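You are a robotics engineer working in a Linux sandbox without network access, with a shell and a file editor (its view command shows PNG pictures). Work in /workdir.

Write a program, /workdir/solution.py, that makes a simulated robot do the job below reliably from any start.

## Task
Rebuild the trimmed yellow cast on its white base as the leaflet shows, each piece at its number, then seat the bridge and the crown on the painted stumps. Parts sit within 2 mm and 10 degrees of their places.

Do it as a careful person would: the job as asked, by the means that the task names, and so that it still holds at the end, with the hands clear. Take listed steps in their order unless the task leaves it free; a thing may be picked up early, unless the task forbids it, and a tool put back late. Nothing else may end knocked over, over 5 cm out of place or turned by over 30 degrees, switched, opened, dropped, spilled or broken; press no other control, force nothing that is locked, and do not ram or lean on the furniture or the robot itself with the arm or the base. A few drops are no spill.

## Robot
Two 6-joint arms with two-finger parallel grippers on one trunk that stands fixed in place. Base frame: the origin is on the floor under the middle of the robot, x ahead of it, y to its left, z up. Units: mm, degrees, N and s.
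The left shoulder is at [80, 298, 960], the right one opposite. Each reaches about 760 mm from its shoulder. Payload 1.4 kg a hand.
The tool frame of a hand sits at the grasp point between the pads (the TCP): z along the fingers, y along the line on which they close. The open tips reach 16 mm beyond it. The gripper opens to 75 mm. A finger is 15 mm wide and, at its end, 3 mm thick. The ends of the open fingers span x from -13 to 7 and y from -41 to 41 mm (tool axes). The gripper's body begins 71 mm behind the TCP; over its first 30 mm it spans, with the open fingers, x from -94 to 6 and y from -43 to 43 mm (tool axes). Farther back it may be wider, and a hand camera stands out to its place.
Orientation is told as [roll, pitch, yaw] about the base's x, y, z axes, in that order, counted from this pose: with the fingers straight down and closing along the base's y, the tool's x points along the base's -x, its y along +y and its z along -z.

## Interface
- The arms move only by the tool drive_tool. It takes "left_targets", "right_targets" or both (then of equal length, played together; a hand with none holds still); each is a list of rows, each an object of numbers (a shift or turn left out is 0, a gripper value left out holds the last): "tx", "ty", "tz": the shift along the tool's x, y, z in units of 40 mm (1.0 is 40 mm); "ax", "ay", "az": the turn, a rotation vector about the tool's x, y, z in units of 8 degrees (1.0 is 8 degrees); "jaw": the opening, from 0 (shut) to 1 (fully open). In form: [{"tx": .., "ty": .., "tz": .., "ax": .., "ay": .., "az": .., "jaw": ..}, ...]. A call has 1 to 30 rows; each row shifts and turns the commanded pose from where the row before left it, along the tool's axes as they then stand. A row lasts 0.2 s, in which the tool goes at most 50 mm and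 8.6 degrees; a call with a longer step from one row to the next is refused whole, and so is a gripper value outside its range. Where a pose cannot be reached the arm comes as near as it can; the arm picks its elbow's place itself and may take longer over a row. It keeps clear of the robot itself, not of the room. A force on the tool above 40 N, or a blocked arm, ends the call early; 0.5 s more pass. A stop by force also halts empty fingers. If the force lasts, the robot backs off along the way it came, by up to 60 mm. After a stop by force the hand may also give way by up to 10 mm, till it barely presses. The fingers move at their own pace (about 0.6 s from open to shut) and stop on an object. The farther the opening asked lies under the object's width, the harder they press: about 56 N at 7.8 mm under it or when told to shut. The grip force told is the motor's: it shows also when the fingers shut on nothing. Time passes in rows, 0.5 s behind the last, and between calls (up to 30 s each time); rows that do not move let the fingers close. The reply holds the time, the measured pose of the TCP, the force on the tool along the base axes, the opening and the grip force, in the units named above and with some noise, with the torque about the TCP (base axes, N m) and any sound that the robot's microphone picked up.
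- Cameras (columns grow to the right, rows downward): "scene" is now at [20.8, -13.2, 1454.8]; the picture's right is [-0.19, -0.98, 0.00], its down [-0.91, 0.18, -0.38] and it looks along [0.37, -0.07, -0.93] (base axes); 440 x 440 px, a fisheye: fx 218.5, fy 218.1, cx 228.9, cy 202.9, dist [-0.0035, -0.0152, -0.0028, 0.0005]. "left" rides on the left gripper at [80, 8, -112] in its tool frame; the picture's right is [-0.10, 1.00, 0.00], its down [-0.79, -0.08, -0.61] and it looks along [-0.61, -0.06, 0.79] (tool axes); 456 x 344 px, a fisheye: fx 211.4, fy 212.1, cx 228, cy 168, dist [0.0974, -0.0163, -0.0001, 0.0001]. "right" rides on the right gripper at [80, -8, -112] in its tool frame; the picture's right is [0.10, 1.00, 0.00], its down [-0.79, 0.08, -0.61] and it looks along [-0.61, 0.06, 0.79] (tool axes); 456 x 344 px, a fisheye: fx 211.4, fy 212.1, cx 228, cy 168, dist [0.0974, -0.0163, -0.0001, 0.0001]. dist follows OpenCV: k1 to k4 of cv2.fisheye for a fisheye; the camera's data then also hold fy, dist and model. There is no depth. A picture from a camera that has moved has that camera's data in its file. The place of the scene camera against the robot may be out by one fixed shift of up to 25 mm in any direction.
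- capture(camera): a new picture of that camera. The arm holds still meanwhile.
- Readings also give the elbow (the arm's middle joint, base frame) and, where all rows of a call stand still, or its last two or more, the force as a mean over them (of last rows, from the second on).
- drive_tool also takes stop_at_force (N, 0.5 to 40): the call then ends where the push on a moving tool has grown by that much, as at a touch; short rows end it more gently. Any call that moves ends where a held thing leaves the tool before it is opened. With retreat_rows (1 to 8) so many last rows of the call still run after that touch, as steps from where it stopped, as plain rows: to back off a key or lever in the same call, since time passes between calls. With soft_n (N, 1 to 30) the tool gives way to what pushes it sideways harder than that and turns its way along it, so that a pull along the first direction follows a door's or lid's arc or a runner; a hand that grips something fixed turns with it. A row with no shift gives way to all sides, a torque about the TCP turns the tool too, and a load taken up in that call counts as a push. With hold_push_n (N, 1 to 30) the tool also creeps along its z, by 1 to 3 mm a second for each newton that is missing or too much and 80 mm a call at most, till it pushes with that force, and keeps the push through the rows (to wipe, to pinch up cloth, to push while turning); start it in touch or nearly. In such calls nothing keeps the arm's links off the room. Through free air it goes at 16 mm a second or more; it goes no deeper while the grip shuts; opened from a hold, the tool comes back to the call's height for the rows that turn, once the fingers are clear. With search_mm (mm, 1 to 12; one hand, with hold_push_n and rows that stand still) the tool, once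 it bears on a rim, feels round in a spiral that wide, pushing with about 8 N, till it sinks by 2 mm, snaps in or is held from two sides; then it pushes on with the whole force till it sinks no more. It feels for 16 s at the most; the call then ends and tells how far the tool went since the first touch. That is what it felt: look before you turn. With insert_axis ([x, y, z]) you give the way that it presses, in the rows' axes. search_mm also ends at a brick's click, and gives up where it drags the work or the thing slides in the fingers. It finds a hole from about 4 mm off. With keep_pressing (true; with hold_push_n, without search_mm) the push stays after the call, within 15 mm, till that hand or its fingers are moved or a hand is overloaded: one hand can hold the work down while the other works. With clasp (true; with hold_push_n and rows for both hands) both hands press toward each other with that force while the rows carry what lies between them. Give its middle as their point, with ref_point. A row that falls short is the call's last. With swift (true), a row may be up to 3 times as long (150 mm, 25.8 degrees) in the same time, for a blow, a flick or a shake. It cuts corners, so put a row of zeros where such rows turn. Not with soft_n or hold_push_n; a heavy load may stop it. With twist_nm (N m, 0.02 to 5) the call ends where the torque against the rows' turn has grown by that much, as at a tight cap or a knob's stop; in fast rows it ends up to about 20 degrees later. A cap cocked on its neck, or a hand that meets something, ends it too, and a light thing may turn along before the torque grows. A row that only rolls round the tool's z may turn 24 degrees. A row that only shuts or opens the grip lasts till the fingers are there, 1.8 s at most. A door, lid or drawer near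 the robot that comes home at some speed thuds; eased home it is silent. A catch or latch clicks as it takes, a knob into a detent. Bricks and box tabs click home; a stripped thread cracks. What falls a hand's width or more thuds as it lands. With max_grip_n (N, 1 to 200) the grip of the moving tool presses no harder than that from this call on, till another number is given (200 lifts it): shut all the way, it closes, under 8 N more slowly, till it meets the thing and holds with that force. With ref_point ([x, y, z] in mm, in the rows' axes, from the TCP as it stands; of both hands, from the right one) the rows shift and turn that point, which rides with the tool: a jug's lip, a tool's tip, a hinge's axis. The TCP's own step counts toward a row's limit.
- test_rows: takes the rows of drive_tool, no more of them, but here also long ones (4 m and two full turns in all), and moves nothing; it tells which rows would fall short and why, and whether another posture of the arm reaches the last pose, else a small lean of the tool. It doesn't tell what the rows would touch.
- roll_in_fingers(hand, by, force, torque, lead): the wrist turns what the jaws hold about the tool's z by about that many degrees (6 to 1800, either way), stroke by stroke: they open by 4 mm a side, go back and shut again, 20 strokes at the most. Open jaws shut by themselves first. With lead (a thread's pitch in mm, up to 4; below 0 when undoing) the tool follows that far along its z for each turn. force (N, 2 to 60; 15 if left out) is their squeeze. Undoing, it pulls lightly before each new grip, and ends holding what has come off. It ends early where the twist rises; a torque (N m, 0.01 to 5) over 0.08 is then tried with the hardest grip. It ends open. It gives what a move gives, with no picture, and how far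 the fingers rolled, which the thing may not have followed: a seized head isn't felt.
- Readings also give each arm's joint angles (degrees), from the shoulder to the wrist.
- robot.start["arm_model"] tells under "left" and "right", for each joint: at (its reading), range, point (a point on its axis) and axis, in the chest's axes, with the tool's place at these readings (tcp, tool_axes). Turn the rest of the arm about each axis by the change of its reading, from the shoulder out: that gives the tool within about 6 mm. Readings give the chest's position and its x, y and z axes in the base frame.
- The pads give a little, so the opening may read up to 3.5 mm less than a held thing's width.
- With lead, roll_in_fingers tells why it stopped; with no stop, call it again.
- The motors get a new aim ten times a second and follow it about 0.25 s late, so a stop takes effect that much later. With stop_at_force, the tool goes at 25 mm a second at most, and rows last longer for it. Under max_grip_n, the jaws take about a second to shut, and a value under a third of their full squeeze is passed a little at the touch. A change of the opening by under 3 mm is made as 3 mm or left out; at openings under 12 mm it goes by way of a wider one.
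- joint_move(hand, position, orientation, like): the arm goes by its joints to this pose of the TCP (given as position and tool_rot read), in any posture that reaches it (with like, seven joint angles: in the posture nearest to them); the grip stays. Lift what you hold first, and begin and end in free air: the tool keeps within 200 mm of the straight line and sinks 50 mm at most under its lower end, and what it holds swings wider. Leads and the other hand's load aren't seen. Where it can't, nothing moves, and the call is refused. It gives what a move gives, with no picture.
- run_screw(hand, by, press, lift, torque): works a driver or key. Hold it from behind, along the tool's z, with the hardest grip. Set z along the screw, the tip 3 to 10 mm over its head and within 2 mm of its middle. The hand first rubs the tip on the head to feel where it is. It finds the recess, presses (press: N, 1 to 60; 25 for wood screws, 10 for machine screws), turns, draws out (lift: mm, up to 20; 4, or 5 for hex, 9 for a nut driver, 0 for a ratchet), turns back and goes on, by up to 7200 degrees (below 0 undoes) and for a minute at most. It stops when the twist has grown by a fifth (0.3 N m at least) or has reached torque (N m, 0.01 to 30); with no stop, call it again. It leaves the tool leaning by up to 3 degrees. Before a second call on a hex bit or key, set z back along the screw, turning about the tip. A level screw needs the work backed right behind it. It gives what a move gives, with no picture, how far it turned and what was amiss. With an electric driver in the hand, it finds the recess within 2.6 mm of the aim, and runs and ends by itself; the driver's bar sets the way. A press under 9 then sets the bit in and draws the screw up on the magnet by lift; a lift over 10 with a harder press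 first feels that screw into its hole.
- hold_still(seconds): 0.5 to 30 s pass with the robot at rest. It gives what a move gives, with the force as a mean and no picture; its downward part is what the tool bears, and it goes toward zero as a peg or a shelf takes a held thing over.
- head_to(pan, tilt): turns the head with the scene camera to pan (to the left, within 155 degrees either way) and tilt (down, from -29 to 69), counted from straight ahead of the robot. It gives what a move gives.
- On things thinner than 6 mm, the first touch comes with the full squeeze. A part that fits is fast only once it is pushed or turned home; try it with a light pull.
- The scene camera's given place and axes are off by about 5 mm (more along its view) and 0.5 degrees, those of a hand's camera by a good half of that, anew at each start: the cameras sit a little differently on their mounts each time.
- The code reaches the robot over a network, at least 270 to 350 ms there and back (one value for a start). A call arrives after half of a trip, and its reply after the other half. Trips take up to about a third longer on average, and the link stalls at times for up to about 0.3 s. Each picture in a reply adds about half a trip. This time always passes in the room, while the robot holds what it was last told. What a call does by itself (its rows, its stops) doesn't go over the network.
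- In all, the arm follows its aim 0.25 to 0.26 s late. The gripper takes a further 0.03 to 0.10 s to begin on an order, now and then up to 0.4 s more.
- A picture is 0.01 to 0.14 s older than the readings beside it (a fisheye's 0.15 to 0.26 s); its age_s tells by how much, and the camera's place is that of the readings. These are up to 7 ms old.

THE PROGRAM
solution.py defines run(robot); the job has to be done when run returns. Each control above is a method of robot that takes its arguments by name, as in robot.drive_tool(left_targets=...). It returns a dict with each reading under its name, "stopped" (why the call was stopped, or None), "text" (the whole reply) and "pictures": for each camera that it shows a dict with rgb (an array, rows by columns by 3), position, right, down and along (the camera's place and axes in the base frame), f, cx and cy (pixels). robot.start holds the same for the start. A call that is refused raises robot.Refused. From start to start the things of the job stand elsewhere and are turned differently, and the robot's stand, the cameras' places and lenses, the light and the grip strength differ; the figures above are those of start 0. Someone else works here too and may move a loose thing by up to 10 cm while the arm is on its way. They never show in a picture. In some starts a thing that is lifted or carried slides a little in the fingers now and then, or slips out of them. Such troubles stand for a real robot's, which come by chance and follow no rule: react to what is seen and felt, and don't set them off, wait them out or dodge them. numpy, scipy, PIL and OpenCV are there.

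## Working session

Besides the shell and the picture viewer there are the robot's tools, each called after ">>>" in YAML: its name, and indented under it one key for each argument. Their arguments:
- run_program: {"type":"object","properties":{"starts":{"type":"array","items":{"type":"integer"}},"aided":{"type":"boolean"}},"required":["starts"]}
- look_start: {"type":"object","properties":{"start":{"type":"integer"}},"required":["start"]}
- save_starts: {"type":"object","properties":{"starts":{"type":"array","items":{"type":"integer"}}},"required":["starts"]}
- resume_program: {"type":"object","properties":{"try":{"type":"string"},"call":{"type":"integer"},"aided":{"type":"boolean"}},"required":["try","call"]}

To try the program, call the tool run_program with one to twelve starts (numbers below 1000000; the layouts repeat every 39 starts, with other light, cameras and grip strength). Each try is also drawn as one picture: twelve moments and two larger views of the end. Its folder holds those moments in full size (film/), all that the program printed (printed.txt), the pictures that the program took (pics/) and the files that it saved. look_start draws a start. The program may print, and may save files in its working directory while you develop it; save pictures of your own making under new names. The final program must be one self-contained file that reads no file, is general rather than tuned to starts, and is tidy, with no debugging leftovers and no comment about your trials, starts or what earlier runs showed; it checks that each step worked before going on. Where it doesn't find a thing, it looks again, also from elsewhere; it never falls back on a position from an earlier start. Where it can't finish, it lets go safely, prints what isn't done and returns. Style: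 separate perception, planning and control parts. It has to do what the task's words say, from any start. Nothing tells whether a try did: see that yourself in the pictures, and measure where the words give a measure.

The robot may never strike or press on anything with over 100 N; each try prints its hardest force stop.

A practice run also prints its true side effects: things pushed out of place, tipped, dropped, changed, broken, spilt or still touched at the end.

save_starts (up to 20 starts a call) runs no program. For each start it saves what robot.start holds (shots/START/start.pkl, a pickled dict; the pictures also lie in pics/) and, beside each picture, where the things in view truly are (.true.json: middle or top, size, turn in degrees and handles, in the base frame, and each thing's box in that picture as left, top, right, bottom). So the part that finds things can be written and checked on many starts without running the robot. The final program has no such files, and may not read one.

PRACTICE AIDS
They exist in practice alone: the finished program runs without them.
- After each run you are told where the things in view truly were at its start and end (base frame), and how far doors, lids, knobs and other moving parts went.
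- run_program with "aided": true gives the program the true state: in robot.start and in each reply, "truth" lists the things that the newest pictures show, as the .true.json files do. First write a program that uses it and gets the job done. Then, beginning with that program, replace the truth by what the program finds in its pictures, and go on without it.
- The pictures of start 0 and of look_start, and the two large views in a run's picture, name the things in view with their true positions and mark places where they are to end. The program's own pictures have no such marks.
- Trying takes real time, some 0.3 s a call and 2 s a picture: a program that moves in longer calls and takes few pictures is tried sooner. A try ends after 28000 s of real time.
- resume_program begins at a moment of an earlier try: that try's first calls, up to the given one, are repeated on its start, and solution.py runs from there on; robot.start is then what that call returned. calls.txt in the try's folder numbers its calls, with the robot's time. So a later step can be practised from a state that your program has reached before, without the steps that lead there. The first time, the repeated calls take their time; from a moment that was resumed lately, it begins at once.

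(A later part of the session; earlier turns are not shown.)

```bash
cd /workdir && cat src/57_grips.py src/70_job.py
```

```text
# ======================================================================================
# Planning: how to grip a part, and where to put it down for another grip.
# ======================================================================================

PICK_PLAY, RELEASE_PLAY = 14.0, 9.0


@dataclass
class Grips:
    """Ways to hold a part: the tool's poses in the part's frame, the widths held, and how poor each grip is."""
    poses: np.ndarray
    widths: np.ndarray
    costs: np.ndarray

    def __getitem__(self, index):
        return Grips(self.poses[index], self.widths[index], self.costs[index])


def grips_across(part, frame):
    """The grips that close along the y axis of a frame on the part, rated by how the pads bear."""
    step, half, far = 0.5, 90, 1e5
    x, z = np.meshgrid(*[np.arange(-half, half + 1) * step] * 2, indexing="ij")
    faces = []
    for side in (1, -1):
        eye = apply(frame, (0, side * far, 0))
        distance, _ = part.shape.cast(eye, unit(apply(frame, np.c_[x.ravel(), 0 * x.ravel(), z.ravel()]) - eye))
        faces.append(np.maximum(far - distance, -99).reshape(x.shape).astype(np.float32))
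    pad = np.array([(u, v) for v in np.arange(15.5, -4, -1.2) for u in np.arange(5.7, v - 21.7, -1.2)])
    places = np.stack(np.meshgrid(*[np.arange(-10, 10.1, 1.0)] * 2, indexing="ij"), -1)
    found = []
    for angle, flip in itertools.product(np.arange(-180, 180, 7.5), (0, 180)):
        axes = turn("y", angle) @ turn("z", flip) @ FINGERS_DOWN
        points = places[:, :, None] + (pad - PAD_MIDDLE[::2]) @ axes[:3:2, :3:2].T
        cells = np.round(points / step).astype(int) + half
        heights = np.array([face[cells[..., 0], cells[..., 1]] for face in faces])
        tops = heights.max(-1)
        bearing = np.clip(1 - (tops[..., None] - heights) / 0.9, 0, 1) * (heights > -99)
        bearing /= bearing.sum(-1, keepdims=True) + 1e-9
        centres = bearing @ pad
        spreads = (np.einsum("sijp,pa,pb->sijab", bearing, pad, pad, optimize=True) - centres[..., None] * centres[..., None, :]).mean(0)
        apart = (centres[0] - centres[1])[..., None]
        skew = (apart * np.linalg.solve(spreads + 0.5 * np.eye(2), apart)).sum((-1, -2))
        size = np.maximum(np.linalg.det(spreads), 0) ** 0.25
        quality = (size + ndimage.minimum_filter(size, 3)) / 2 * np.exp(-1.2 * skew)
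        passes = (np.max(faces, (1, 2))[:, None, None] - tops).max(0) < PICK_PLAY / 3
        for i, j in np.argwhere((quality > 0.5) & passes):
            tool = frame @ shift(places[i, j, 0], (tops[0, i, j] - tops[1, i, j]) / 2, places[i, j, 1]) @ axes @ shift(*-PAD_MIDDLE)
            u, v = centres[:, i, j].mean(0)
            found.append((tool, tops[:, i, j].sum(), quality[i, j], apply(tool, (u, 0, v))))
    return found


def tip_heights(tools, widths):
    """The height of the lowest point of the open fingers."""
    return carried(tools, PAD_CORNERS)[..., 2].min(-1) - np.abs(tools[..., 2, 1]) * (widths + PICK_PLAY + 6) / 2


def fair_grips(tools, widths, floor):
    """Which tool poses come from above, close about level and keep the fingers over a floor."""
    return (tip_heights(tools, widths) > floor + 0.3) & (tools[:, 2, 2] < -0.55) & (np.abs(tools[:, 2, 1]) < 0.5)


@functools.lru_cache(maxsize=None)
def grips_of(part):
    """The fair grips of a part: across the arch, along it and, on a wide part, over its height."""
    body = shift(0, 0, 5)
    turns = [turn("z", yaw) for yaw in ((0, 45, 90, 135) if part is CROWN else (0, 90))]
    if part.wide:
        x, y, _ = part.hull[part.hull[:, 0].argmax()] - part.hull[part.hull[:, 0].argmin()]
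        turns = [turn("z", yaw) for yaw in (-16, -8, 0, 8, 16, 90 + np.degrees(np.arctan2(y, x)))] + [turn("x", 90)]
    poses, widths, quality, contacts = map(np.array, zip(*(grip for axes in turns for grip in grips_across(part, body @ axes))))
    fair = [fair_grips(pose @ poses, widths, 0.0) for pose in [shift(0, 0, -0.27 * part.entry), shift(0, 0, 0.3 * part.foot)] + part.rests]
    usual = quality[fair[0] & (poses[:, 2, 2] < -0.9) & (np.abs(poses[:, 1, 1]) > 0.9)].max()
    costs = 2.0 * np.maximum(np.log(usual / quality), -0.05) + 0.07 * np.linalg.norm(contacts - body[:3, 3], axis=1)
    costs += 3 * np.abs(poses[:, 0, 1] * poses[:, 1, 1]) * (part is CROWN)
    classes = np.unique(poses[:, :3, :3].round(2).reshape(-1, 9), axis=0, return_inverse=True)[1].ravel()
    keep = np.zeros(len(costs), bool)
    for first, second in itertools.combinations_with_replacement(fair, 2):
        order = np.array([k for k in np.lexsort((costs, classes)) if first[k] and second[k] and costs[k] < 2.5], int)
        keep[order[np.arange(len(order)) - np.searchsorted(classes[order], classes[order]) < 4]] = True
    return Grips(poses, widths, costs)[keep]


def view_costs(tools):
    """How poorly the camera tells where a part is on the bench: it should not look along it."""
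    eyes = unit(carried(tools, camera_mount("left")[None, :3, 3] * [1, 0, 1])[:, 0] - carried(tools, PAD_MIDDLE[None])[:, 0])
    return np.float32(6 * np.maximum(0.55 - eyes[:, 2], 0))


def hover_rise(tools, part, pose):
    """How far over its grips of a lying or standing part the open hand is clear of it."""
    return apply(pose, part.hull)[:, 2].max() + 15 - carried(tools, PAD_CORNERS)[..., 2].min(-1)


def lifted(tools, rise):
    tools = np.array(tools)
    tools[..., 2, 3] += rise
    return tools


def squared(held, grip):
    """A part's pose in the tool's frame as flat pads leave it: off the grip that was meant only along them."""
    pad = shift(*PAD_MIDDLE)
    slip = to_twist(inverse(pad) @ held @ grip @ pad) * [1, 0, 1, 0, 1, 0]
    return pad @ from_twist(slip) @ inverse(grip @ pad)


def poised(part, rest):
    """The pose to let a part go at. A curved piece overhangs its peg inward, and would rock over from a lean outward."""
    return rest @ turn("x", -2.0 * (part.wide and part in PIECES and lean(rest) < 1))


def landing_beside(part, seated):
    """A place in the frame of a part's seat where it lands flat, clear of the hole and of its neighbours."""
    if part not in PIECES:
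        return np.array([0.0, -2.8])
    index, across = PIECES.index(part), np.zeros(3)
    for other, end, way in zip((index - 1, index + 1), ENDS[index], (1, -1)):
        if 0 <= other < len(PIECES) and PIECES[other] in seated:
            across += way * (inverse(part.seat) @ arch_pose(end))[:3, 0]
    return (3.0 * across + [0, -3.0, 0])[:2]


def reach_costs(calibrations, tools, rises, give=0.0):
    """The strain on the arms at tool poses and at some heights over them."""
    costs = np.zeros((len(calibrations),) + tools.shape[:-2])
    for cost, calibration in zip(costs, calibrations):
        for rise in rises:
            joints = calibration.joints_for(lifted(tools, rise))
            margin = calibration.kinematics.margin(joints)
            strain = 0.06 * np.maximum(11 - margin, 0) + 0.02 * np.maximum(45 - joints[..., 2], 0) + np.abs(joints[..., 4] - 90) / 150
            cost[...] = np.maximum(cost, np.where(margin > 3 - 2 * give, strain, np.inf))
    return costs


def add_crowding(room, part, costs, tools, openings, least, wanted, give=0.0):
    """Adds the cost of the room that the hand lacks to those of the costs that are finite."""
    live = np.flatnonzero(np.isfinite(costs).any(0))
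    for opening in np.unique(np.round(openings[live] * 2)):
        some = live[np.round(openings[live] * 2) == opening]
        body, tips = room.clearance(tools[some], opening / 2, part)
        lack = 0.04 * np.maximum(16 - body, 0) + 0.3 * np.maximum(wanted - tips, 0)
        costs[:, some] += np.where((body > 7 - 3 * give) & (tips > least - 0.5 * give), lack, np.inf)


class Planner:
    """Finds the grip that takes a part to its seat, if need be by way of the bench and further grips.

    Costs come as arrays with a row for each arm and a column for each grip.
    """

    STAGE_COST, SEAT_HOVER, GIVE = 3.0, 33.0, 1.4

    def __init__(self, part, room, calibrations, shunned=(), give=0.0):
        self.part, self.room, self.calibrations, self.grips = part, room, calibrations, grips_of(part)
        self.give = give
        self.own = np.tile(self.grips.costs, (len(calibrations), 1))
        for arm, grip in shunned:
            self.own[arm] += 0.8 * (np.einsum("nij,ij->n", self.grips.poses[:, :3, :3], grip[:3, :3]) > 2.9)
        self.finish = self.seat_costs(self.grips)
        self.stages, self.table, self.checked = [], np.zeros((0,) + self.own.shape), []
        self.dimness = None
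        self.unused_rests = [part.rests[:1], part.rests[1:]]

    def seat_costs(self, grips, give=0.0):
        """The costs of seating the part; a grip that has been taken already is allowed some give."""
        part, seat, give = self.part, self.room.base @ self.part.seat, max(give, self.give)
        tools, hover = seat @ grips.poses, self.SEAT_HOVER + part.foot - part.seat[2, 3]
        sight = unit(carried(grips.poses, self.calibrations[0].mount[None, :3, 3] * [1, 0, 1])[:, 0])
        slant, tilt = np.degrees(np.arccos(np.clip([sight[:, 2], -grips.poses[:, 2, 2]], -1, 1)))
        low = carried(tools, PAD_CORNERS)[..., 2].min(-1) - self.room.base[2, 3]
        costs = (reach_costs(self.calibrations, tools, (0, hover), give) + 0.012 * tilt
                 + 0.05 * np.maximum(np.abs(slant - 36) - 18, 0) + 0.2 * np.maximum(3 - low, 0))
        costs[:, (tilt > 55 + 3 * give) | (slant > 76 + 3 * give) | (low < -0.32 * part.entry - give)] = np.inf
        short = lifted(tools, np.maximum(0.3 * part.entry + give, 1 - low))
        add_crowding(self.room, part, costs, short, grips.widths, -0.6, 1.5, give)
        add_crowding(self.room, part, costs, short, grips.widths + RELEASE_PLAY, 0.5, 1.5, give)
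        add_crowding(self.room, part, costs, lifted(tools, hover), grips.widths, 3, 0, give)
        return costs

    def rest_costs(self, grips, pose, floor, thorough=True, give=0.0):
        """The costs of gripping the part, or letting it go, where it rests at a pose."""
        tools, give = pose @ grips.poses, max(give, self.give)
        costs = np.full((len(self.calibrations), len(tools)), np.inf)
        tips, fair = tip_heights(tools, grips.widths) - floor, fair_grips(tools, grips.widths, floor - give)
        fair[fair] = carried(tools[fair], HAND_CORNERS)[..., 2].min(-1) > BENCH + 7 - 3 * give
        rise = hover_rise(tools[fair], self.part, pose)
        costs[:, fair] = (reach_costs(self.calibrations, tools[fair], (0, rise) if thorough else (rise,), give)
                          + 0.6 * (1 + tools[fair, 2, 2]))
        if thorough:
            openings = grips.widths + PICK_PLAY
            add_crowding(self.room, self.part, costs, lifted(tools, np.maximum(4 - tips, 0)), openings, 0.5, 3, give)
            add_crowding(self.room, self.part, costs, lifted(tools, 30), openings, 3, 0, give)
        return costs

    def add_stages(self, rests, near):
        """Adds the poses of those rests on clear spots of the bench to the places for a change of grip."""
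        room_left = ndimage.distance_transform_edt(self.room.open_bench) * CELL
        for find in self.room.loose.values():
            if find.part is not self.part:
                room_left = np.minimum(room_left, np.linalg.norm(GRID[..., :2] - find.middle[:2], axis=2) - 15)
        reach = np.min([np.linalg.norm((GRID - c.kinematics.root)[..., :2], axis=2) for c in self.calibrations], 0)
        merit = np.minimum(room_left, 60) - 0.15 * np.maximum(reach - 420, 0) - 0.3 * np.maximum(290 - GRID[..., 0], 0)
        merit[room_left < 24] = -np.inf
        for _ in range(9):
            cell = np.unravel_index(merit.argmax(), merit.shape)
            if not np.isfinite(merit[cell]):
                break
            spot = GRID[cell]
            merit[np.linalg.norm(GRID - spot, axis=2) < 55] = -np.inf
            way = np.linalg.norm(spot - near) + np.linalg.norm(spot - self.room.base[:3, 3])
            cost = self.STAGE_COST + way / 1000 + 0.01 * max(50 - room_left[cell], 0)
            self.stages += [(shift(*spot) @ turn("z", yaw) @ rest, cost + 0.04 * rank ** 2)
                            for rank, rest in enumerate(rests) for yaw in range(0, 360, 20)]
        rows = [np.float32(self.rest_costs(self.grips, pose, BENCH, False)) for pose, _ in self.stages[len(self.table):]]
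        self.table = np.array(list(self.table) + rows, np.float32).reshape((-1,) + self.own.shape)
        self.checked += [False] * len(rows)
        self.dimness = np.array([view_costs(pose @ self.grips.poses) for pose, _ in self.stages])[:, None]

    def values(self):
        """What is left to pay from each stage on, and from each grip on."""
        fees, value, onward = np.array([cost for _, cost in self.stages]), self.finish, np.zeros(0)
        for _ in range(4 if self.stages else 0):
            onward = fees + (self.table + self.dimness + np.float32(self.own + value)).min((1, 2))
            value = np.minimum(self.finish, (self.table + np.float32(onward)[:, None, None]).min(0))
        return onward, value

    def solve(self, near, choose):
        """The first step of the cheapest plan; choose gives that step, its cost, and the stage that it leads to."""
        while True:
            for _ in range(40):
                onward, value = self.values()
                step, cost, stage = choose(onward, value)
                if not np.isfinite(cost) or stage is None or self.checked[stage]:
                    break
                self.table[stage], self.checked[stage] = self.rest_costs(self.grips, self.stages[stage][0], BENCH), True
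            if cost < (np.inf if self.stages or not self.unused_rests else self.STAGE_COST + 1):
                return step
            if not self.unused_rests:
                raise NoGrip("no grip takes the %s to its seat" % self.part.name)
            self.add_stages(self.unused_rests.pop(0), near)

    def first_grip(self, find):
        """The arm's index and the grip for a part where it was found."""
        floor = self.room.base[2, 3] if find.floor is None else find.floor
        start = self.own + self.rest_costs(self.grips, find.pose, floor) + view_costs(find.pose @ self.grips.poses)

        def choose(onward, value):
            arm, grip = np.unravel_index((start + value).argmin(), start.shape)
            staged = value[arm, grip] < self.finish[arm, grip]
            return (arm, self.grips[grip]), (start + value)[arm, grip], (self.table[:, arm, grip] + onward).argmin() if staged else None

        return self.solve(find.middle, choose)

    def destination(self, arm, held, width, near, must_stage=False):
        """Where to put down a part that an arm holds, or None if it can go to its seat."""
        grip = Grips(inverse(held)[None], np.array([width]), np.zeros(1))
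        direct = np.inf if must_stage else self.seat_costs(grip, self.GIVE)[arm, 0]
        if np.isfinite(direct) and (not self.stages or direct < self.STAGE_COST + 1):
< truncated lines 262-266 >
...           for stage in np.argsort(onward):
                if onward[stage] >= best[1]:
                    break
                pose = self.stages[stage][0]
                if onward[stage] + self.rest_costs(grip, pose, BENCH, False, self.GIVE)[arm, 0] < best[1]:
                    cost = onward[stage] + self.rest_costs(grip, pose, BENCH, True, self.GIVE)[arm, 0]
                    best = min(best, (pose, cost, stage), key=lambda item: item[1])
            return best

        return self.solve(near, choose)

    def resting_place(self, arm, held, width):
        """Any pose at which an arm can put down the part that it holds."""
        grip = Grips(inverse(held)[None], np.array([width]), np.zeros(1))
        self.add_stages(self.part.rests, self.room.base[:3, 3])
        for pose, _ in sorted(self.stages, key=lambda stage: stage[1]):
            if np.isfinite(self.rest_costs(grip, pose, BENCH)[arm, 0]):
                return pose
        raise NoGrip("there is no place to put the %s down" % self.part.name)


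# ======================================================================================
# Control: getting to know the bench.
# ======================================================================================

class Workplace:
    """The two arms and what is known of the bench. One arm works while the other is parked."""

    READY = np.array([0.0, -12, 112, 72, 90, 0])
    PARKED = np.array([0.0, -52, 97, 47, 90, 0])

    def __init__(self, robot):
        self.robot = robot
        self.arms = [Arm(robot, hand) for hand in ("left", "right")]
        self.room = Room()
        self.active = None

    def travel(self, arm, goal, load=None):
        if self.active not in (None, arm):
            self.park(self.active)
        self.active = arm
        opening = arm.jaw * FULL_OPENING if load is None else arm.opening
        waypoints = route(arm.calibration, self.room, arm.joints, goal, opening, load)
        if waypoints is None:
            legs = [route(arm.calibration, self.room, *ends, opening, load) for ends in ((arm.joints, self.READY), (self.READY, goal))]
            note(kind='noway',state=pickle.dumps((arm.calibration,self.room,arm.joints,goal,opening,load))) if len([e for e in LOG if e['kind']=='noway'])<2 else 0; say('via ready') #DEV
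            if any(leg is None for leg in legs):
                raise Trouble("no clear way for the %s arm" % arm.hand)
            waypoints = np.vstack(legs)
        arm.glide(waypoints, 42 if load is None else 24, rest=2)

    def park(self, arm):
        self.travel(arm, self.PARKED)
        self.active = None

    def view(self, arm, ignore=None, steadiness=(1e-3, 1e-3)):
        """Takes a picture with a hand's camera; the fingers and the loose parts, but for one, may hide things in it."""
        picture = arm.look()
        parts = [(part.shape, find.pose) for part, find in self.room.loose.items() if part is not ignore]
        return View(picture, picture.camera, [(fingers(arm.opening), arm.tool)] + parts, information(*steadiness))

    def overview(self):
        """Parks the arms, and finds the base and the leaflet roughly with the head's camera."""
        for arm in self.arms:
            arm.reset_command()
            arm.glide(self.PARKED)
        for pan, tilt in ((0, 58), (20, 50), (-20, 66)):
            self.robot.head_to(pan=pan, tilt=tilt)
            picture = Picture(self.robot.capture(camera="scene")["pictures"]["scene"])
            centre = find_white_disc(picture, (500, 0), (300, 400))
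            if centre is not None:
                self.room.base = shift(*centre[:2], BENCH + BASE_HEIGHT)
                self.room.leaflet = find_leaflet([picture], centre, 300, (-90, 90))
            if self.room.leaflet is not None:
                return
        raise Trouble("the base or the leaflet is not to be seen")

    def calibrate(self):
        """Shows each arm the base, and its own fingers, until their places are known."""
        sightings, pictures = [], []
        for arm in self.arms:
            tried, own, gains = [], [], []
            for _ in range(14):
                seen = sum(s.calibration is arm.calibration for s in sightings)
                arm.jaw = 0.0 if seen > 1 and arm.calibration.fingers else 1.0
                tried.append(calibration_posture(arm.calibration, self.room, arm.jaw * FULL_OPENING, tried, seen > 1))
                self.travel(arm, tried[-1])
                own.append(arm.look())
                if arm.jaw:
                    sight_fingers(arm.calibration, own)
                own[-1].camera = arm.calibration.camera(arm.joints)
                view = View(own[-1], own[-1].camera, [(fingers(arm.opening), arm.tool)])
                fit = find_base(view, self.room.base[:3, 3], 25 if seen else 60)
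                if fit is None:
                    continue
                gains.append(white_gains(view.picture, fit.pose))
                sightings.append(Sighting(arm.calibration, view, fit))
                base, misfit = calibrate(sightings)
                self.room.leaflet = shift(*(base - self.room.base)[:3, 3]) @ self.room.leaflet
                self.room.base = base
                if sum(s.calibration is arm.calibration for s, m in zip(sightings, misfit) if m < 9) >= 7:
                    break
            else:
                raise Trouble("the %s camera does not see the base well" % arm.hand)
            arm.calibration.white = np.median(gains, 0)
            pictures += [(arm, picture.balanced(arm.calibration.white)) for picture in own]
            for owner, picture in pictures:
                picture.camera = owner.calibration.camera(picture.joints)
            leaflet = find_leaflet([p for _, p in pictures], self.room.leaflet[:3, 3], 60, heading(self.room.leaflet) + np.array([-8, 8]))
            if leaflet is not None:
                self.room.leaflet, self.room.leaflet_doubt = leaflet, 8.0 if arm is self.arms[-1] else 15.0
        for _, picture in pictures:
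            self.room.survey.add(picture)

    def survey(self, turned=0.0):
        """Looks over the bench in front of the leaflet with both hands' cameras."""
        middle = apply(inverse(self.room.leaflet), self.room.base[:3, 3])[0]
        targets = [apply(self.room.leaflet, (middle + x, y, 0)) for x, y in ((-170, -260), (-170, -90), (0, -90), (0, -270), (190, -260), (190, -90))]
        for arm in sorted(self.arms, key=lambda arm: arm is not self.active):
            arm.jaw = 0.0
            for target in targets:
                outward = unit((target - arm.kinematics.root) * [1, 1, 0])
                side = unit(apply(turn("z", turned), -0.45 * outward) + [0, 0, 1])
                joints = posture_toward(arm.calibration, self.room, target, (200, 240, 290), lambda sides: -sides @ side, 25)
                if joints is not None:
                    self.travel(arm, joints)
                    self.room.survey.add(arm.look())

    def close_view(self, point, cost):
        """A near view of a point, from the side that costs least; cost rates unit vectors toward the camera."""
        options = []
        for arm in self.arms:
            joints = posture_toward(arm.calibration, self.room, point, (100, 120, 145, 180), cost, 14)
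            if joints is not None:
                sight = arm.calibration.camera(joints)[:3, 3] - point
                options.append((cost(unit(sight)) + np.linalg.norm(sight) / 250 + 0.12 * (arm is not self.active), arm, joints))
        if not options:
            raise Trouble("no arm can look at %s" % np.round(point))
        _, arm, joints = min(options, key=lambda option: option[0])
        arm.jaw = 0.0
        self.travel(arm, joints)
        return self.view(arm, None, (2.5, 1.0))

    def recognise(self, parts, views, point):
        """The likely finds at a point, on whatever may bear a part there."""
        survey, racks = self.room.survey, self.room.survey.racks()
        on_rack, near_rack = racks[cell_of(point)], cv2.dilate(np.uint8(racks), disc(5))[cell_of(point)]
        bearers = [(True, BENCH + RACK_TOP), (False, BENCH), (False, BENCH + RACK_TOP)] if near_rack else [(False, BENCH)]
        if near_rack and not on_rack:
            bearers[:2] = bearers[1::-1]
        finds = []
        for racked, floor in bearers:
            along = survey.rack_heading(point) if racked else None
            yaws = range(0, 360, 12) if along is None else (along, along + 180)
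            finds += [find for find in identify(parts, views, point, racked, floor, yaws)
                      if find.part is not CROWN or along is None or find.pose[:2, 0] @ turn("z", along)[:2, 0] > 0]
            if max((find.score for find in finds), default=0) > 1.0:
                break
        return sorted(finds, key=lambda find: -find.score)

    def examine(self, parts, point):
        """Looks at a spot from several sides, until it is plain which of the parts lies there and how."""
        views, finds = [], []
        for count in range(4):
            sides = [unit(view.camera[:3, 3] - point) for view in views]
            face = finds[0].pose[:3, 1] if finds and parts[0].material == "yellow" else None
            if face is not None and max(abs(face @ side) for side in sides) > 0.55:
                face = None
            try:
                views.append(self.close_view(point, lambda d: np.abs(d[..., 2] - 0.65) + sum(np.maximum(d @ side - 0.4, 0) for side in sides)
                                             + (0 if face is None else 3 * np.maximum(0.7 - np.abs(d @ face), 0))))
            except Trouble:
                break
            finds = self.recognise(parts, views, point)
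            note(kind='examine',views=[(np.uint8(np.clip(v.picture.rgb,0,255)),v.camera,v.picture.opening,v.others[0][1]) for v in views[-1:]],point=point,racked=bool(finds) and finds[0].racked,finds=[(f.part.name,f.pose,f.score) for f in finds],count=count,parts=[p.name for p in parts]) #DEV
            if not finds or finds[0].score < (0.75 if count else 0.55):
                break
            point = finds[0].middle
            rivals = [find.score for find in finds if find.part is not finds[0].part or separation(find.pose, finds[0].pose)[1] > 40]
            if count and (parts[0].material != "yellow" or finds[0].score - max(rivals, default=0) > 0.08):
                break
        for view in views:
            self.room.survey.add(view.picture)
        return finds[0] if finds and finds[0].score > 0.9 else None

    def survey_around(self, point, radius):
        """Looks at the bench around a point from several sides, in place of what was known of it."""
        pictures = []
        for arm in sorted(self.arms, key=lambda arm: arm is not self.active):
            arm.jaw = 0.0
            for _ in range(3):
                sides = [unit(picture.camera[:3, 3] - point) for picture in pictures]
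                joints = posture_toward(arm.calibration, self.room, point, (190, 230, 270), lambda d: (
                    2 * np.abs(d[..., 2] - 0.85) + sum(6 * np.maximum(d @ side - 0.75, 0) for side in sides)), 30)
                if joints is not None and len(pictures) < 5:
                    self.travel(arm, joints)
                    pictures.append(arm.look())
        self.room.survey.forget(point, radius)
        for picture in pictures:
            self.room.survey.add(picture)

    def find_parts(self, middle=np.zeros(3), radius=np.inf):
        """Within a radius: keeps the finds that the survey bears out, and examines its other spots for missing parts."""
        def explains(find, material, spot):
            reach = np.linalg.norm(apply(find.pose, find.part.hull)[:, :2] - spot[:2], axis=1).min()
            return reach < (14 if material == find.part.material else 20 * (material == "porcelain"))

        def within(point, border):
            return np.linalg.norm((point - middle)[:2]) < radius - border

        room = self.room
        spots = [(material, spot) for material in ("yellow", "porcelain") for spot in room.survey.spots(material)
                 if within(spot, 0) and room.from_base(spot) > -2 and room.from_leaflet(spot) + room.leaflet_doubt > 8]
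        note(kind='spots',spots=list(spots)) #DEV
        for part, find in list(room.loose.items()):
            if within(find.middle, 15) and not any(explains(find, *spot) for spot in spots if spot[0] == part.material):
                room.lose(part, find.middle)
        while spots:
            missing = [part for part in PARTS if part not in room.loose and part not in room.seated]
            spots = [spot for spot in spots if not any(explains(find, *spot) for find in room.loose.values())
                     and any(part.material == spot[0] for part in missing)]
            room.map_heights([spot for _, spot in spots])
            if spots:
                material, spot = spots.pop(0)
                find = self.examine([part for part in missing if part.material == material], spot)
                if find:
                    room.loose[find.part] = find
        room.map_heights()

    def find_cast(self):
        """Finds the base anew, near where it was."""
        room = self.room
        for half, distances in ((40, (150, 190)), (130, (230, 280)), (130, (190, 240))):
            for arm in sorted(self.arms, key=lambda arm: arm is not self.active):
                joints = posture_toward(arm.calibration, room, room.base[:3, 3], distances, lambda sides: -sides[..., 2], 35)
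                if joints is not None:
                    self.travel(arm, joints)
                    view = self.view(arm)
                    fit = track_base(view, room.base, room.seated)
                    fit = fit if fit.support > 0.7 else find_base(view, room.base[:3, 3], half, room.seated)
                    if fit is not None:
                        room.base = shift(*fit.pose[:2, 3], BENCH + BASE_HEIGHT) @ turn("z", heading(fit.pose))
                        return
        raise Trouble("the base is not to be seen")

    def look_around(self, point):
        """Renews what is known of the bench and of the parts around a point."""
        point = np.r_[point[:2], BENCH]
        self.survey_around(point, 135)
        self.find_parts(point, 135)

    def seek(self, part):
        """Looks for a part near where it last was, then surveys the bench anew and from other sides."""
        if part in self.room.last_seen:
            self.look_around(self.room.last_seen.pop(part))
        for turns in ((40, -40), (0, 80, -80)):
            if part not in self.room.loose:
                say('survey anew') #DEV
                self.room.survey = Survey()
                self.find_cast()
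                for turned in turns:
                    self.survey(turned)
                self.find_parts()
        if part not in self.room.loose:
            raise Hopeless("the %s is not to be found" % part.name)
        return self.room.loose[part]
```

```bash
cd /workdir && cat src/20_models.py src/30_tracking.py
```

```text
# ======================================================================================
# The things of the job, as shapes.
# ======================================================================================

BENCH = 740.0
BASE_HEIGHT = 54.0

# In the base's frame the top face is at z = 0 and the front teeth are toward -y.
BASE_OUTLINE = [(12.01, -40.81), (30.22, -30.70), (41.23, -8.66), (41.24, 23.52), (30.16, 35.65)]
# Sockets 1 to 7: x, y, the angle of the outward direction, and the outer and inner widths.
SOCKETS = [(-25.49, 12.54, 185.4, 5.35, 3.68), (-23.89, 2.18, 193.5, 5.35, 3.68), (-21.04, -6.49, 203.1, 5.35, 3.68),
           (-11.57, -19.51, 234.6, 9.34, 5.75), (14.63, -16.95, 316.2, 9.34, 5.75), (23.99, 2.22, 346.5, 5.35, 3.68),
           (25.60, 12.55, 354.6, 5.35, 3.68)]
SOCKET_LENGTH = 8.03
BASE_DIGITS = [(-37.2, 11.3), (-35.3, -0.5), (-31.6, -10.9), (-18.2, -28.9), (23.0, -24.9), (35.2, -0.4), (37.2, 12.3)]


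def prism(outline, bottom, top):
    return [(x, y, z) for z in (bottom, top) for x, y in outline]


def box(low, high):
    return np.array(list(itertools.product(*zip(low, high))), float)


def ring(radius, count=16):
    angles = np.arange(count) * 2 * np.pi / count
    return radius * np.c_[np.cos(angles), np.sin(angles)]


def socket_pose(index):
    """A socket's mouth in the base's frame: its -y points out of the arch."""
    x, y, outward, _, _ = SOCKETS[index]
    return shift(x, y, 0) @ turn("z", outward + 90)


def base_shape():
    outline = BASE_OUTLINE + [(-x, y) for x, y in BASE_OUTLINE[::-1]]
    half, holes = SOCKET_LENGTH / 2, []
    for index, (_, _, _, outer, inner) in enumerate(SOCKETS):
        mouth = [(-outer / 2, -half, 0), (outer / 2, -half, 0), (inner / 2, half, 0), (-inner / 2, half, 0)]
        holes.append((apply(socket_pose(index), mouth), (0, 0, 1), "dark"))
    return Shape([(prism(outline, -13, 0), "white"), (prism(ring(49), -16, -12), "hidden")], holes, spacing=1.3)


BASE = base_shape()

# The cast is an arch that is sawn into seven pieces. Places on it are lengths from the front's middle.
# A piece's frame is at the root of its peg, with x along the arch and -y pointing out of it.
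PIECE_NAMES = ("red die", "gap piece", "blue die", "short front piece", "long front piece", "green die", "molar piece")
ENDS = ((-52.9, -43.7), (-42.9, -32.75), (-32.05, -25.3), (-24.55, -0.05), (0.3, 32.15), (32.8, 42.9), (43.6, 52.85))
PEG_PLACES = (-48.3, -37.82, -28.64, -12.31, 16.31, 37.82, 48.3)
PEG_LENGTH, STUMP_FOOT, STUMP_HEIGHT, RIM_GAP = 9.8, 13.3, 4.6, 0.2
# Half of a cross-section, as (y, z).
DIE_SECTION = ((7, 0), (7, 10.4), (3.5, STUMP_FOOT))
GAP_SECTION = ((7, 0), (7, 9.85), (4.05, 11.7), (1.4, 12.5))
GUM_SECTION = ((7, 0), (7, 9.85), (4.4, 12.7), (2.2, 14.2))
# Place, width, depth, height, and the share of the width and of the depth that is left near the top.
TEETH = ((2.4, 4.1, 5.6, 21.2, 1.0, 0.54), (8.2, 4.9, 5.5, 21.3, 1.0, 0.54), (14.65, 6.1, 7.0, 20.9, 0.82, 0.59),
         (21.4, 5.6, 8.1, 19.8, 1.0, 0.94), (28.6, 6.4, 8.3, 19.7, 0.91, 0.94), (48.3, 9.3, 9.7, 20.8, 1.0, 0.98))
# Length, outer width and inner width, at the root and at the tip.
SMALL_PEG, LARGE_PEG = ((7.1, 3.8, 2.8), (5.8, 2.6, 1.85)), ((7.1, 7.9, 4.9), (5.6, 6.5, 4.1))
# The colour, and the width and depth at the foot and at the top.
STUMPS = {0: ("red", (5.5, 6.0), (4.2, 4.8)), 2: ("blue", (3.3, 5.1), (2.4, 3.9)), 5: ("green", (5.5, 6.0), (4.2, 4.8))}
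# The porcelain teeth, by the piece that they sit on: width, depth and height of the rim and of three rings.
CAPS = {0: ((7.3, 8.2, 0), (9.2, 10.3, 2.8), (9.5, 10.0, 5.5), (7.7, 7.9, 7.6)),
        1: ((5.4, 4.9, 1.2), (10.3, 10.5, 3.0), (10.5, 10.1, 5.6), (8.3, 7.7, 7.7)),
        2: ((4.8, 6.3, 0), (6.6, 8.5, 3.4), (6.8, 8.0, 5.7), (4.4, 6.4, 7.8)),
        5: ((7.6, 7.9, 0), (9.8, 10.4, 3.0), (9.9, 10.2, 5.5), (8.4, 8.2, 7.6))}
# The racks: a board, and the height at which the porcelain sits on its posts.
RACK_SIZE, RACK_TOP, POST_HEIGHT = (48.0, 190.0), 14.8, 7.5


def arch_pose(place):
    x = 26.04 * np.sin(np.linspace(-1.5, 1.5, 601))
    y = 23.83 - 46.87 * (1 - np.abs(x / 26.04) ** 2.25) ** (1 / 2.25)
    length = np.r_[0, np.cumsum(np.hypot(np.diff(x), np.diff(y)))]
    angle = np.degrees(np.arctan2(np.gradient(y), np.gradient(x)))
    x, y, angle = (np.interp(place + length[-1] / 2, length, column) for column in (x, y, angle))
    return shift(x, y, 0) @ turn("z", angle)


def oval(width, depth, height, corners=8):
    circle = ring(1, 2 * corners)[1::2]
    outline = np.sign(circle) * np.abs(circle) ** 0.77 * [width, depth] * (0.49 + 0.24 / corners)
    return np.c_[outline, np.full(corners, height)]


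def oblong(width, depth, height):
    return np.array([(x * width / 2, y * depth / 2, height) for x, y in ((-1, -1), (1, -1), (1, 1), (-1, 1))])


def tooth(width, depth, height, upper_width, upper_depth):
    upper = width * upper_width, depth * upper_depth
    return np.vstack([oval(0.8 * width, 0.8 * depth, 12.6), oval(width, depth, 15.1),
                      oval(*upper, height - 1.7), oval(0.65 * upper[0], 0.6 * upper[1], height)])


def piece_shape(index):
    own = inverse(arch_pose(PEG_PLACES[index]))
    start, end = ENDS[index]
    teeth = [(side * place, size) for place, *size in TEETH for side in (-1, 1)
             if start < side * place < end and index not in STUMPS]
    half = DIE_SECTION if index in STUMPS else GUM_SECTION if teeth else GAP_SECTION
    section = [(0, side * y - 0.2 * (len(teeth) > 1), z) for y, z in half for side in (-1, 1)]
    slices = [apply(own @ arch_pose(place), section) for place in np.linspace(start, end, max(1, len(teeth)) + 1)]
    parts = [(np.vstack(pair), "yellow") for pair in zip(slices, slices[1:])]
    parts += [(apply(own @ arch_pose(place), tooth(*size)), "yellow") for place, size in teeth]
    peg = zip(LARGE_PEG if len(teeth) > 1 else SMALL_PEG, (0.3, -PEG_LENGTH))
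    parts.append(([(side * width / 2, y * length / 2, z) for (length, outer, inner), z in peg
                   for y, width in ((-1, outer), (1, inner)) for side in (-1, 1)], "yellow"))
    if index in STUMPS:
        colour, foot, top = STUMPS[index]
        parts.append((np.vstack([oblong(*foot, STUMP_FOOT - 0.1), oblong(*top, STUMP_FOOT + STUMP_HEIGHT)]), colour))
    return Shape(parts)


def porcelain_shape(middle, indices):
    """Porcelain teeth in the frame of the middle one, which is at the level of their rims."""
    parts = []
    for index in indices:
        rim, *rings = CAPS[index]
        points = np.vstack([oblong(*rim) if index in STUMPS else oval(*rim)] + [oval(*size, 12) for size in rings])
        parts.append((apply(inverse(arch_pose(PEG_PLACES[middle])) @ arch_pose(PEG_PLACES[index]), points), "porcelain"))
    return Shape(parts)


def resting_poses(shape):
    """The poses in which a shape lies steady on the plane z = 0, the steadiest first."""
    volumes = [ConvexHull(points).volume for points in shape.parts]
    middle = np.average([points.mean(0) for points in shape.parts], 0, volumes)
    hull, found = ConvexHull(shape.corners), []
    for plane in np.unique(hull.equations.round(3), axis=0):
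        axes = Rotation.align_vectors([[0, 0, -1]], [plane[:3]])[0].as_matrix()
        points = (shape.corners - middle) @ axes.T
        height = -points[:, 2].min()
        foot = ConvexHull(points[points[:, 2] < 0.25 - height, :2], qhull_options="QJ")
        found.append((-foot.equations[:, 2].max() / height, shift(0, 0, height) @ make_pose(axes) @ shift(*-middle)))
    poses = []
    for steadiness, pose in sorted(found, key=lambda item: -item[0]):
        if steadiness > 0.045 and all(pose[2, :3] @ other[2, :3] < 0.95 for other in poses):
            poses.append(pose)
    return poses


def rack_shape(middle=None, indices=()):
    """The bit of a rack under a part, in that part's frame, with the posts for those porcelain teeth."""
    top = -POST_HEIGHT if indices else 0.0
    posts = [(apply(inverse(arch_pose(PEG_PLACES[middle])) @ arch_pose(PEG_PLACES[index]),
                    np.vstack([oblong(*STUMPS[index][1], z) for z in (top, 0)])), "porcelain") for index in indices]
    return Shape([(box((-20, -20, top - RACK_TOP), (20, 20, top)), "wood")] + posts, spacing=20)


@dataclass(eq=False)
class Part:
    """A thing to be placed: its seat in the base's frame, and how high over that it enters.

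    It stands upright on the plane z = -foot of its own frame. In a rack, its origin is at the height racked.
    """
    name: str
    shape: Shape
    material: str
    seat: np.ndarray
    entry: float
    foot: float
    racked: float
    rack: Shape

    def __post_init__(self):
        self.hull = self.shape.corners[ConvexHull(self.shape.corners).vertices]
        self.middle = middle_of(self.hull)
        self.wide = np.ptp(self.hull[:, 0]) > 20
        self.upright = shift(*-self.middle[:2], self.foot)
        self.rests = [self.upright] + [pose for pose in resting_poses(self.shape) if lean(pose) > 15][:9]


PIECES = [Part(name, piece_shape(index), "yellow", arch_pose(PEG_PLACES[index]), PEG_LENGTH, PEG_LENGTH, RACK_TOP, rack_shape())
          for index, name in enumerate(PIECE_NAMES)]
BRIDGE, CROWN = (Part(name, porcelain_shape(middle, indices), "porcelain", PIECES[middle].seat @ shift(0, 0, STUMP_FOOT + RIM_GAP),
                      STUMP_HEIGHT - RIM_GAP, 0.0, RACK_TOP + POST_HEIGHT, rack_shape(middle, [k for k in indices if k in STUMPS]))
                 for name, middle, indices in (("bridge", 1, (0, 1, 2)), ("crown", 5, (5,))))
PARTS = PIECES + [BRIDGE, CROWN]


def set_in_order(parts):
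    return [part for part in PARTS if part in parts]


@functools.lru_cache(maxsize=None)
def cast_shape(seated):
    """The base with those parts in their seats."""
    lumps = list(zip(BASE.parts, BASE.materials))
    for part in seated:
        lumps += [(apply(part.seat, points), material) for points, material in zip(part.shape.parts, part.shape.materials)]
    return Shape(lumps, [mark for mark, piece in zip(BASE.marks, PIECES) if piece not in seated], spacing=1.3)


# The leaflet's frame is on the bench under the middle of its lower edge, with y toward its back.
LEAFLET_WIDTH, LEAFLET_LENGTH, LEAFLET_LEAN, LEAFLET_DEPTH = 420.0, 297.0, 30.0, 193.0
LEAFLET_FACE = shift(0, 0, 7.5) @ turn("x", -LEAFLET_LEAN)
LEAFLET = Shape([(apply(LEAFLET_FACE, box((-LEAFLET_WIDTH / 2, 0, 0), (LEAFLET_WIDTH / 2, 1, LEAFLET_LENGTH))), "white")], spacing=6)

# The hand, in its tool frame.
CAMERA_AXES = np.array([[-0.0978, 0.9952, 0.0], [-0.7864, -0.0773, -0.6127], [-0.6098, -0.0599, 0.7903]]).T
FULL_OPENING = 75.0


def camera_mount(hand):
    mirror = np.diag([1.0, 1.0 if hand == "left" else -1.0, 1.0])
    axes = mirror @ CAMERA_AXES @ np.diag([mirror[1, 1], 1, 1])
    return make_pose(Rotation.from_matrix(axes).as_matrix(), mirror @ [80, 8, -112])


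# Cuts through a finger: z, the x of its back edge, and from the closing plane the y of the inner
# and outer face at its front edge and of the inner face at its back edge.
FINGER_FRONT = 6.0
FINGER_CUTS = ((15.4, -6.7, 0.0, 2.55, 0.0), (-11.7, -32.0, 1.2, 7.44, 1.2), (-38.0, -64.0, 3.0, 18.4, 5.0), (-60.0, -90.0, 4.0, 24.0, 6.0))
# The corners of a finger's inner face, and the point between the pads that a grip is steered by.
PAD_CORNERS = np.array([(6.5, 0, 16), (-5.5, 0, 16), (-32, 0, -11.7), (-64, 0, -38), (6.5, 0, -38)])
PAD_MIDDLE = np.array([0.0, 0.0, 12.0])


@functools.lru_cache(maxsize=None)
def fingers_shape(tenths):
    """Both fingers in the tool's frame, at an opening in tenths of a mm."""
    parts = []
    for side in (-1, 1):
        cuts = [[(x, side * (tenths / 20 + y), z) for x, y in ((FINGER_FRONT, inner), (FINGER_FRONT, outer), (back, rear), (back, rear + 0.5 * outer))]
                for z, back, inner, outer, rear in FINGER_CUTS]
        parts += [(cuts[0] + cuts[1], "black"), (cuts[1] + cuts[2], "black"), (cuts[2] + cuts[3], "hidden")]
    return Shape(parts, spacing=1.5)


def fingers(opening):
    return fingers_shape(max(0, round(10 * opening)))


# ======================================================================================
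# Perception: pictures, and the fit of a known shape to their edges.
# ======================================================================================

# Middle and spread of log(red / green) and log(blue / green), for each kind of surface.
CHROMA = {
    "yellow": ((0.11, -0.74), (0.15, 0.30)),
    "white": ((0.01, -0.02), (0.09, 0.11)),
    "porcelain": ((0.05, -0.10), (0.10, 0.15)),
    "bench": ((-0.20, -0.10), (0.10, 0.11)),
    "wood": ((0.21, -0.25), (0.09, 0.11)),
    "red": ((1.00, -0.20), (0.55, 0.30)),
    "green": ((-0.80, -0.50), (0.42, 0.28)),
    "blue": ((-0.50, 0.55), (0.35, 0.35)),
}


def likeness(rgb, material):
    """How far colours look like that surface, from 0 to 1."""
    middle, spread = CHROMA[material]
    rgb = np.maximum(rgb, 0) + 4
    off = ((np.log(rgb[..., 0] / rgb[..., 1]) - middle[0]) / spread[0]) ** 2 \
        + ((np.log(rgb[..., 2] / rgb[..., 1]) - middle[1]) / spread[1]) ** 2
    darkest = 20 if np.hypot(*middle) < 0.5 else 8
    return np.clip((rgb.max(-1) - darkest) / 16, 0, 1) / (1 + (off / 1.2) ** 2)


class Picture:
    """A fisheye picture and the pose of its camera."""

    def __init__(self, data, white=(1, 1, 1)):
        self.rgb = np.asarray(data["rgb"], np.float32) / np.float32(white)
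        self.focal = np.array([data["f"], data["fy"]])
        self.centre = np.array([data["cx"], data["cy"]])
        self.distortion = list(data["dist"])[::-1] + [1.0]
        axes = np.array([data["right"], data["down"], data["along"]]).T
        self.camera = make_pose(Rotation.from_matrix(axes).as_matrix(), data["position"])
        self.bright = max(np.percentile(self.rgb[::4, ::4].max(-1), 90), 140)
        self.joints = None
        self.opening = None
        self._maps = {}

    def balanced(self, white):
        self.rgb, self._maps = self.rgb / np.float32(white), {}
        return self

    def pixels(self, points):
        """Where points of the camera's frame show."""
        across = np.hypot(points[..., 0], points[..., 1]) + 1e-9
        angle = np.minimum(np.arctan2(across, points[..., 2]), 1.7)
        scale = angle * np.polyval(self.distortion, angle ** 2) / across
        return points[..., :2] * scale[..., None] * self.focal + self.centre

    def rays(self, pixels):
        """The unit rays through pixels, in the camera's frame."""
        plane = (np.asarray(pixels, float) - self.centre) / self.focal
        radius = angle = np.hypot(plane[..., 0], plane[..., 1]) + 1e-9
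        for _ in range(6):
            angle = radius / np.polyval(self.distortion, angle ** 2)
        return np.concatenate([plane * (np.sin(angle) / radius)[..., None], np.cos(angle)[..., None]], -1)

    def project(self, points):
        return self.pixels(apply(inverse(self.camera), points))

    def on_level(self, pixels, height):
        """Where the rays through pixels meet a level plane."""
        rays = self.rays(pixels) @ self.camera[:3, :3].T
        return self.camera[:3, 3] + rays * (height - self.camera[2, 3]) / np.minimum(rays[..., 2:], -1e-6)

    def covers(self, pixels, border=3):
        size = np.array(self.rgb.shape[1::-1])
        return (((pixels >= border) & (pixels <= size - 1 - border)).all(-1)
                & (np.linalg.norm(pixels - self.centre, axis=-1) < 228 - border))

    def sample(self, pixels, image=None, interpolation=cv2.INTER_LINEAR):
        image = self.rgb if image is None else image
        grid = np.asarray(pixels, np.float32).reshape(-1, pixels.shape[-2], 2)
        values = cv2.remap(image, grid, None, interpolation)
        return values.reshape(pixels.shape[:-1] + image.shape[2:])

    def map_of(self, material):
        if material not in self._maps:
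            self._maps[material] = likeness(cv2.GaussianBlur(self.rgb, (0, 0), 0.6), material).astype(np.float32)
        return self._maps[material]


def nudged(pose, change):
    """The pose shifted, and turned about its own origin, along the axes of its parent frame."""
    return make_pose(from_twist(change)[:3, :3] @ pose[:3, :3], pose[:3, 3] + change[:3])


def change_between(a, b):
    return np.r_[b[:3, 3] - a[:3, 3], Rotation.from_matrix(b[:3, :3] @ a[:3, :3].T).as_rotvec()]


def information(shifts, turns):
    """The information matrix of independent spreads in mm and in degrees."""
    return np.diag(np.r_[np.broadcast_to(shifts, 3), np.radians(np.broadcast_to(turns, 3))] ** -2.0)


@dataclass
class View:
    """A picture, with its camera and the bodies that may hide things, in the frame of a fit."""
    picture: Picture
    camera: np.ndarray
    others: list = field(default_factory=list)
    steadiness: np.ndarray = field(default_factory=lambda: information(1e-3, 1e-3))
    shaded: bool = False

    def gloom(self, rgb):
        """How far colours are too dark to tell anything, if the thing sought is in the hand's shade."""
        return np.clip(4 - 12 * rgb.max(-1) / self.picture.bright, 0, 1) * self.shaded

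    def meets(self, bodies, pixels):
        """The distance to the first of the bodies along each pixel's ray, its material and part."""
        rays = self.picture.rays(pixels) @ self.camera[:3, :3].T
        nearest = np.full(len(rays), np.inf)
        material, part = np.full(len(rays), "", "U8"), np.full(len(rays), -1)
        for index, (shape, pose) in enumerate(bodies):
            distance, which = shape.cast(apply(inverse(pose), self.camera[:3, 3]), rays @ pose[:3, :3])
            nearer = distance < nearest
            nearest[nearer] = distance[nearer]
            material[nearer] = np.array(shape.materials)[which[nearer]]
            part[nearer] = which[nearer] if index == 0 else -1
        return nearest, material, part


class Edges:
    """The edges that a view shows within some pixels of those of a shape at a guessed pose."""

    STEP, PEAKS, NOISE, CLUTTER = 0.5, 3, 0.3, 0.06

    def __init__(self, view, shape, pose, reach):
        self.view, self.shape = view, shape
        self._choose(pose)
        self.offsets = np.zeros((len(self.index), self.PEAKS))
        self.scores = np.zeros((len(self.index), self.PEAKS))
        if len(self.index):
            self._measure(reach)

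    def _pixels(self, pose, points):
        return self.view.picture.pixels(apply(inverse(self.view.camera) @ pose, points))

    def _choose(self, pose):
        """Keeps the outline, the sharp creases and the marks, as far as nothing hides them."""
        shape, picture = self.shape, self.view.picture
        sight = apply(inverse(pose), self.view.camera[:3, 3]) - shape.points
        facing = np.stack([(normal * unit(sight)).sum(1) for normal in (shape.n1, shape.n2)])
        outline = (facing[0] > 0) != (facing[1] > 0)
        mark = (shape.part < 0) & (facing[0] > 0.15)
        crease = (facing.min(0) > 0.15) & shape.sharp
        index = np.flatnonzero((outline | mark | crease) & (shape.material != "hidden"))
        points, tangent = shape.points[index], shape.tangent[index]
        distance = np.linalg.norm(sight[index], axis=1)
        pixels = self._pixels(pose, points)
        along = (self._pixels(pose, points + 0.1 * tangent) - pixels) / 0.1
        outward = np.where(mark[index, None], np.cross(tangent, shape.n1[index]), (shape.n1 + shape.n2)[index])
        normal = unit(along)[:, ::-1] * [1, -1]
        normal *= np.sign(((self._pixels(pose, points + 0.1 * outward) - pixels) * normal).sum(1))[:, None]
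        bodies = [(shape, pose)] + self.view.others
        probes = np.vstack([pixels - 0.5 * normal, pixels + 1.2 * normal])
        depth, material, part = (np.split(a, 2) for a in self.view.meets(bodies, probes))
        own = np.where(mark[index], part[0], shape.part[index])
        hidden = [(depth[k] < distance - 1.5) & ((part[k] != own) | (part[k] < 0)) for k in (0, 1)]
        scale = np.linalg.norm(along, axis=1)
        keep = ~hidden[0] & ~hidden[1] & picture.covers(pixels)
        keep &= outline[index] | (shape.to_corner[index] * scale > 0.8)
        self.index, self.pixels, self.normal = index[keep], pixels[keep], normal[keep]
        self.material, self.behind = shape.material[self.index], material[1][keep]
        self.faint = self.material == self.behind
        self.weight = np.minimum(shape.length[self.index] * scale[keep] / 2, 1) * np.where(self.faint, 0.5, 1)

    def _measure(self, reach):
        """Finds the steps in colour across each edge, and rates them by the colours on their sides."""
        steps = np.arange(-reach - 2, reach + 2.01, self.STEP)
        lines = self.pixels[:, None] + steps[:, None] * self.normal[:, None]
        side = 0.7 * self.normal[:, None, ::-1] * [1, -1]
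        profile = sum(self.view.picture.sample(lines + k * side, interpolation=cv2.INTER_CUBIC) for k in (-1, 0, 1)) / 3
        slope = np.sqrt(((profile[:, 2:] - profile[:, :-2]) ** 2).mean(2))
        before, height, after = slope[:, 1:-3], slope[:, 2:-2], slope[:, 3:-1]
        inside, outside = profile[:, :-6], profile[:, 6:]
        contrast = height / (2.0 + 0.03 * profile[:, 3:-3].mean(2))
        score = (height > before) * (height >= after) * contrast ** 2 / (1 + contrast ** 2)
        for material in np.unique(self.material):
            rows = self.material == material
            if material in CHROMA:
                alike = likeness(outside[rows], material)
                dark = self.view.gloom(inside[rows]) * (outside[rows].sum(2) > inside[rows].sum(2))
                score[rows] *= 0.08 + 0.92 * np.maximum(likeness(inside[rows], material), 0.7 * dark)
                if material != "white":
                    score[rows] *= 1 - 0.8 * np.where(self.faint[rows, None], 1 - alike, alike)
                else:
                    brighter = inside[rows].mean(2) / (inside[rows].mean(2) + outside[rows].mean(2) + 1)
                    score[rows] *= np.clip(3 * brighter - 0.5, 0.1, 1)
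            else:
                score[rows] *= outside[rows].sum(2) > inside[rows].sum(2)
        offsets = steps[3:-3] + self.STEP * np.clip(0.5 * (before - after) / (before - 2 * height + after - 1e-6), -1, 1)
        best = np.argsort(-score * np.exp(-0.5 * (offsets / reach) ** 2), axis=1)[:, :self.PEAKS]
        self.offsets, self.scores = np.take_along_axis(offsets, best, 1), np.take_along_axis(score, best, 1)

    def misses(self, pose, tolerance):
        """For each edge point: how far it is from the picture's edge, and how surely that is its own."""
        moved = ((self._pixels(pose, self.shape.points[self.index]) - self.pixels) * self.normal).sum(1)
        gaps = self.offsets - moved[:, None]
        belief = self.scores * np.exp(-0.5 * (gaps / tolerance) ** 2)
        total = belief.sum(1)
        return (belief * gaps).sum(1) / (total + 1e-12), total / (total + self.CLUTTER), total

    def slopes(self, pose):
        """How each edge point moves across its edge as it shifts along the axes of the fit."""
        points = apply(pose, self.shape.points[self.index])
        probes = points + np.vstack([np.zeros(3), 0.01 * np.eye(3)])[:, None]
        pixels = self._pixels(np.eye(4), probes)
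        return ((pixels[1:] - pixels[0]) * self.normal).sum(2).T / 0.01, points - pose[:3, 3]

    def equations(self, pose, tolerance):
        gaps, sureness, _ = self.misses(pose, tolerance)
        slopes, arms = self.slopes(pose)
        jacobian = np.c_[slopes, np.cross(arms, slopes)]
        weighted = jacobian.T * self.weight * sureness / max(self.NOISE, 0.6 * tolerance) ** 2
        return weighted @ jacobian, weighted @ gaps

    def support(self, pose):
        """The length of the clear edges that were found, and of those that should show."""
        clear = self.weight * ~self.faint
        return clear @ np.minimum(self.misses(pose, 0.6)[2] / 0.4, 1), clear.sum()


@dataclass
class Fit:
    pose: np.ndarray
    information: np.ndarray
    support: float
    evidence: float
    poses: list


def fit_shape(shape, guess, prior, views, reaches=(5, 3, 2, 2), expected=None, shifts=0):
    """The pose at which the shape's edges lie on those of the views.

    prior is the information that the expected pose (by default the guess) carries. Each view
    may see the shape a little off the common pose, as far as its steadiness allows; shifts
    are first guesses of that.
    """
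    pose, expected = guess, guess if expected is None else expected
    slack = np.zeros((len(views), 6))
    slack[:, :3] = shifts
    for reach in reaches:
        edges = [Edges(view, shape, nudged(pose, own), reach) for view, own in zip(views, slack)]
        for tolerance in np.maximum(reach * np.array([0.55, 0.4, 0.3, 0.22]), 0.45):
            total, pull, terms = prior.copy(), prior @ change_between(pose, expected), []
            for view, found, own in zip(views, edges, slack):
                hessian, gradient = found.equations(nudged(pose, own), tolerance)
                give = np.linalg.inv(hessian + view.steadiness)
                rest = give @ (gradient - view.steadiness @ own)
                total += hessian - hessian @ give @ hessian
                pull += gradient - hessian @ rest
                terms.append((rest, give @ hessian))
            step = np.linalg.solve(total, pull)
            pose = nudged(pose, step)
            slack += [rest - coupling @ step for rest, coupling in terms]
    poses = [nudged(pose, own) for own in slack]
    found, due = np.sum([e.support(own) for e, own in zip(edges, poses)], axis=0)
    return Fit(pose, total, found / (due + 1), found, poses)
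```

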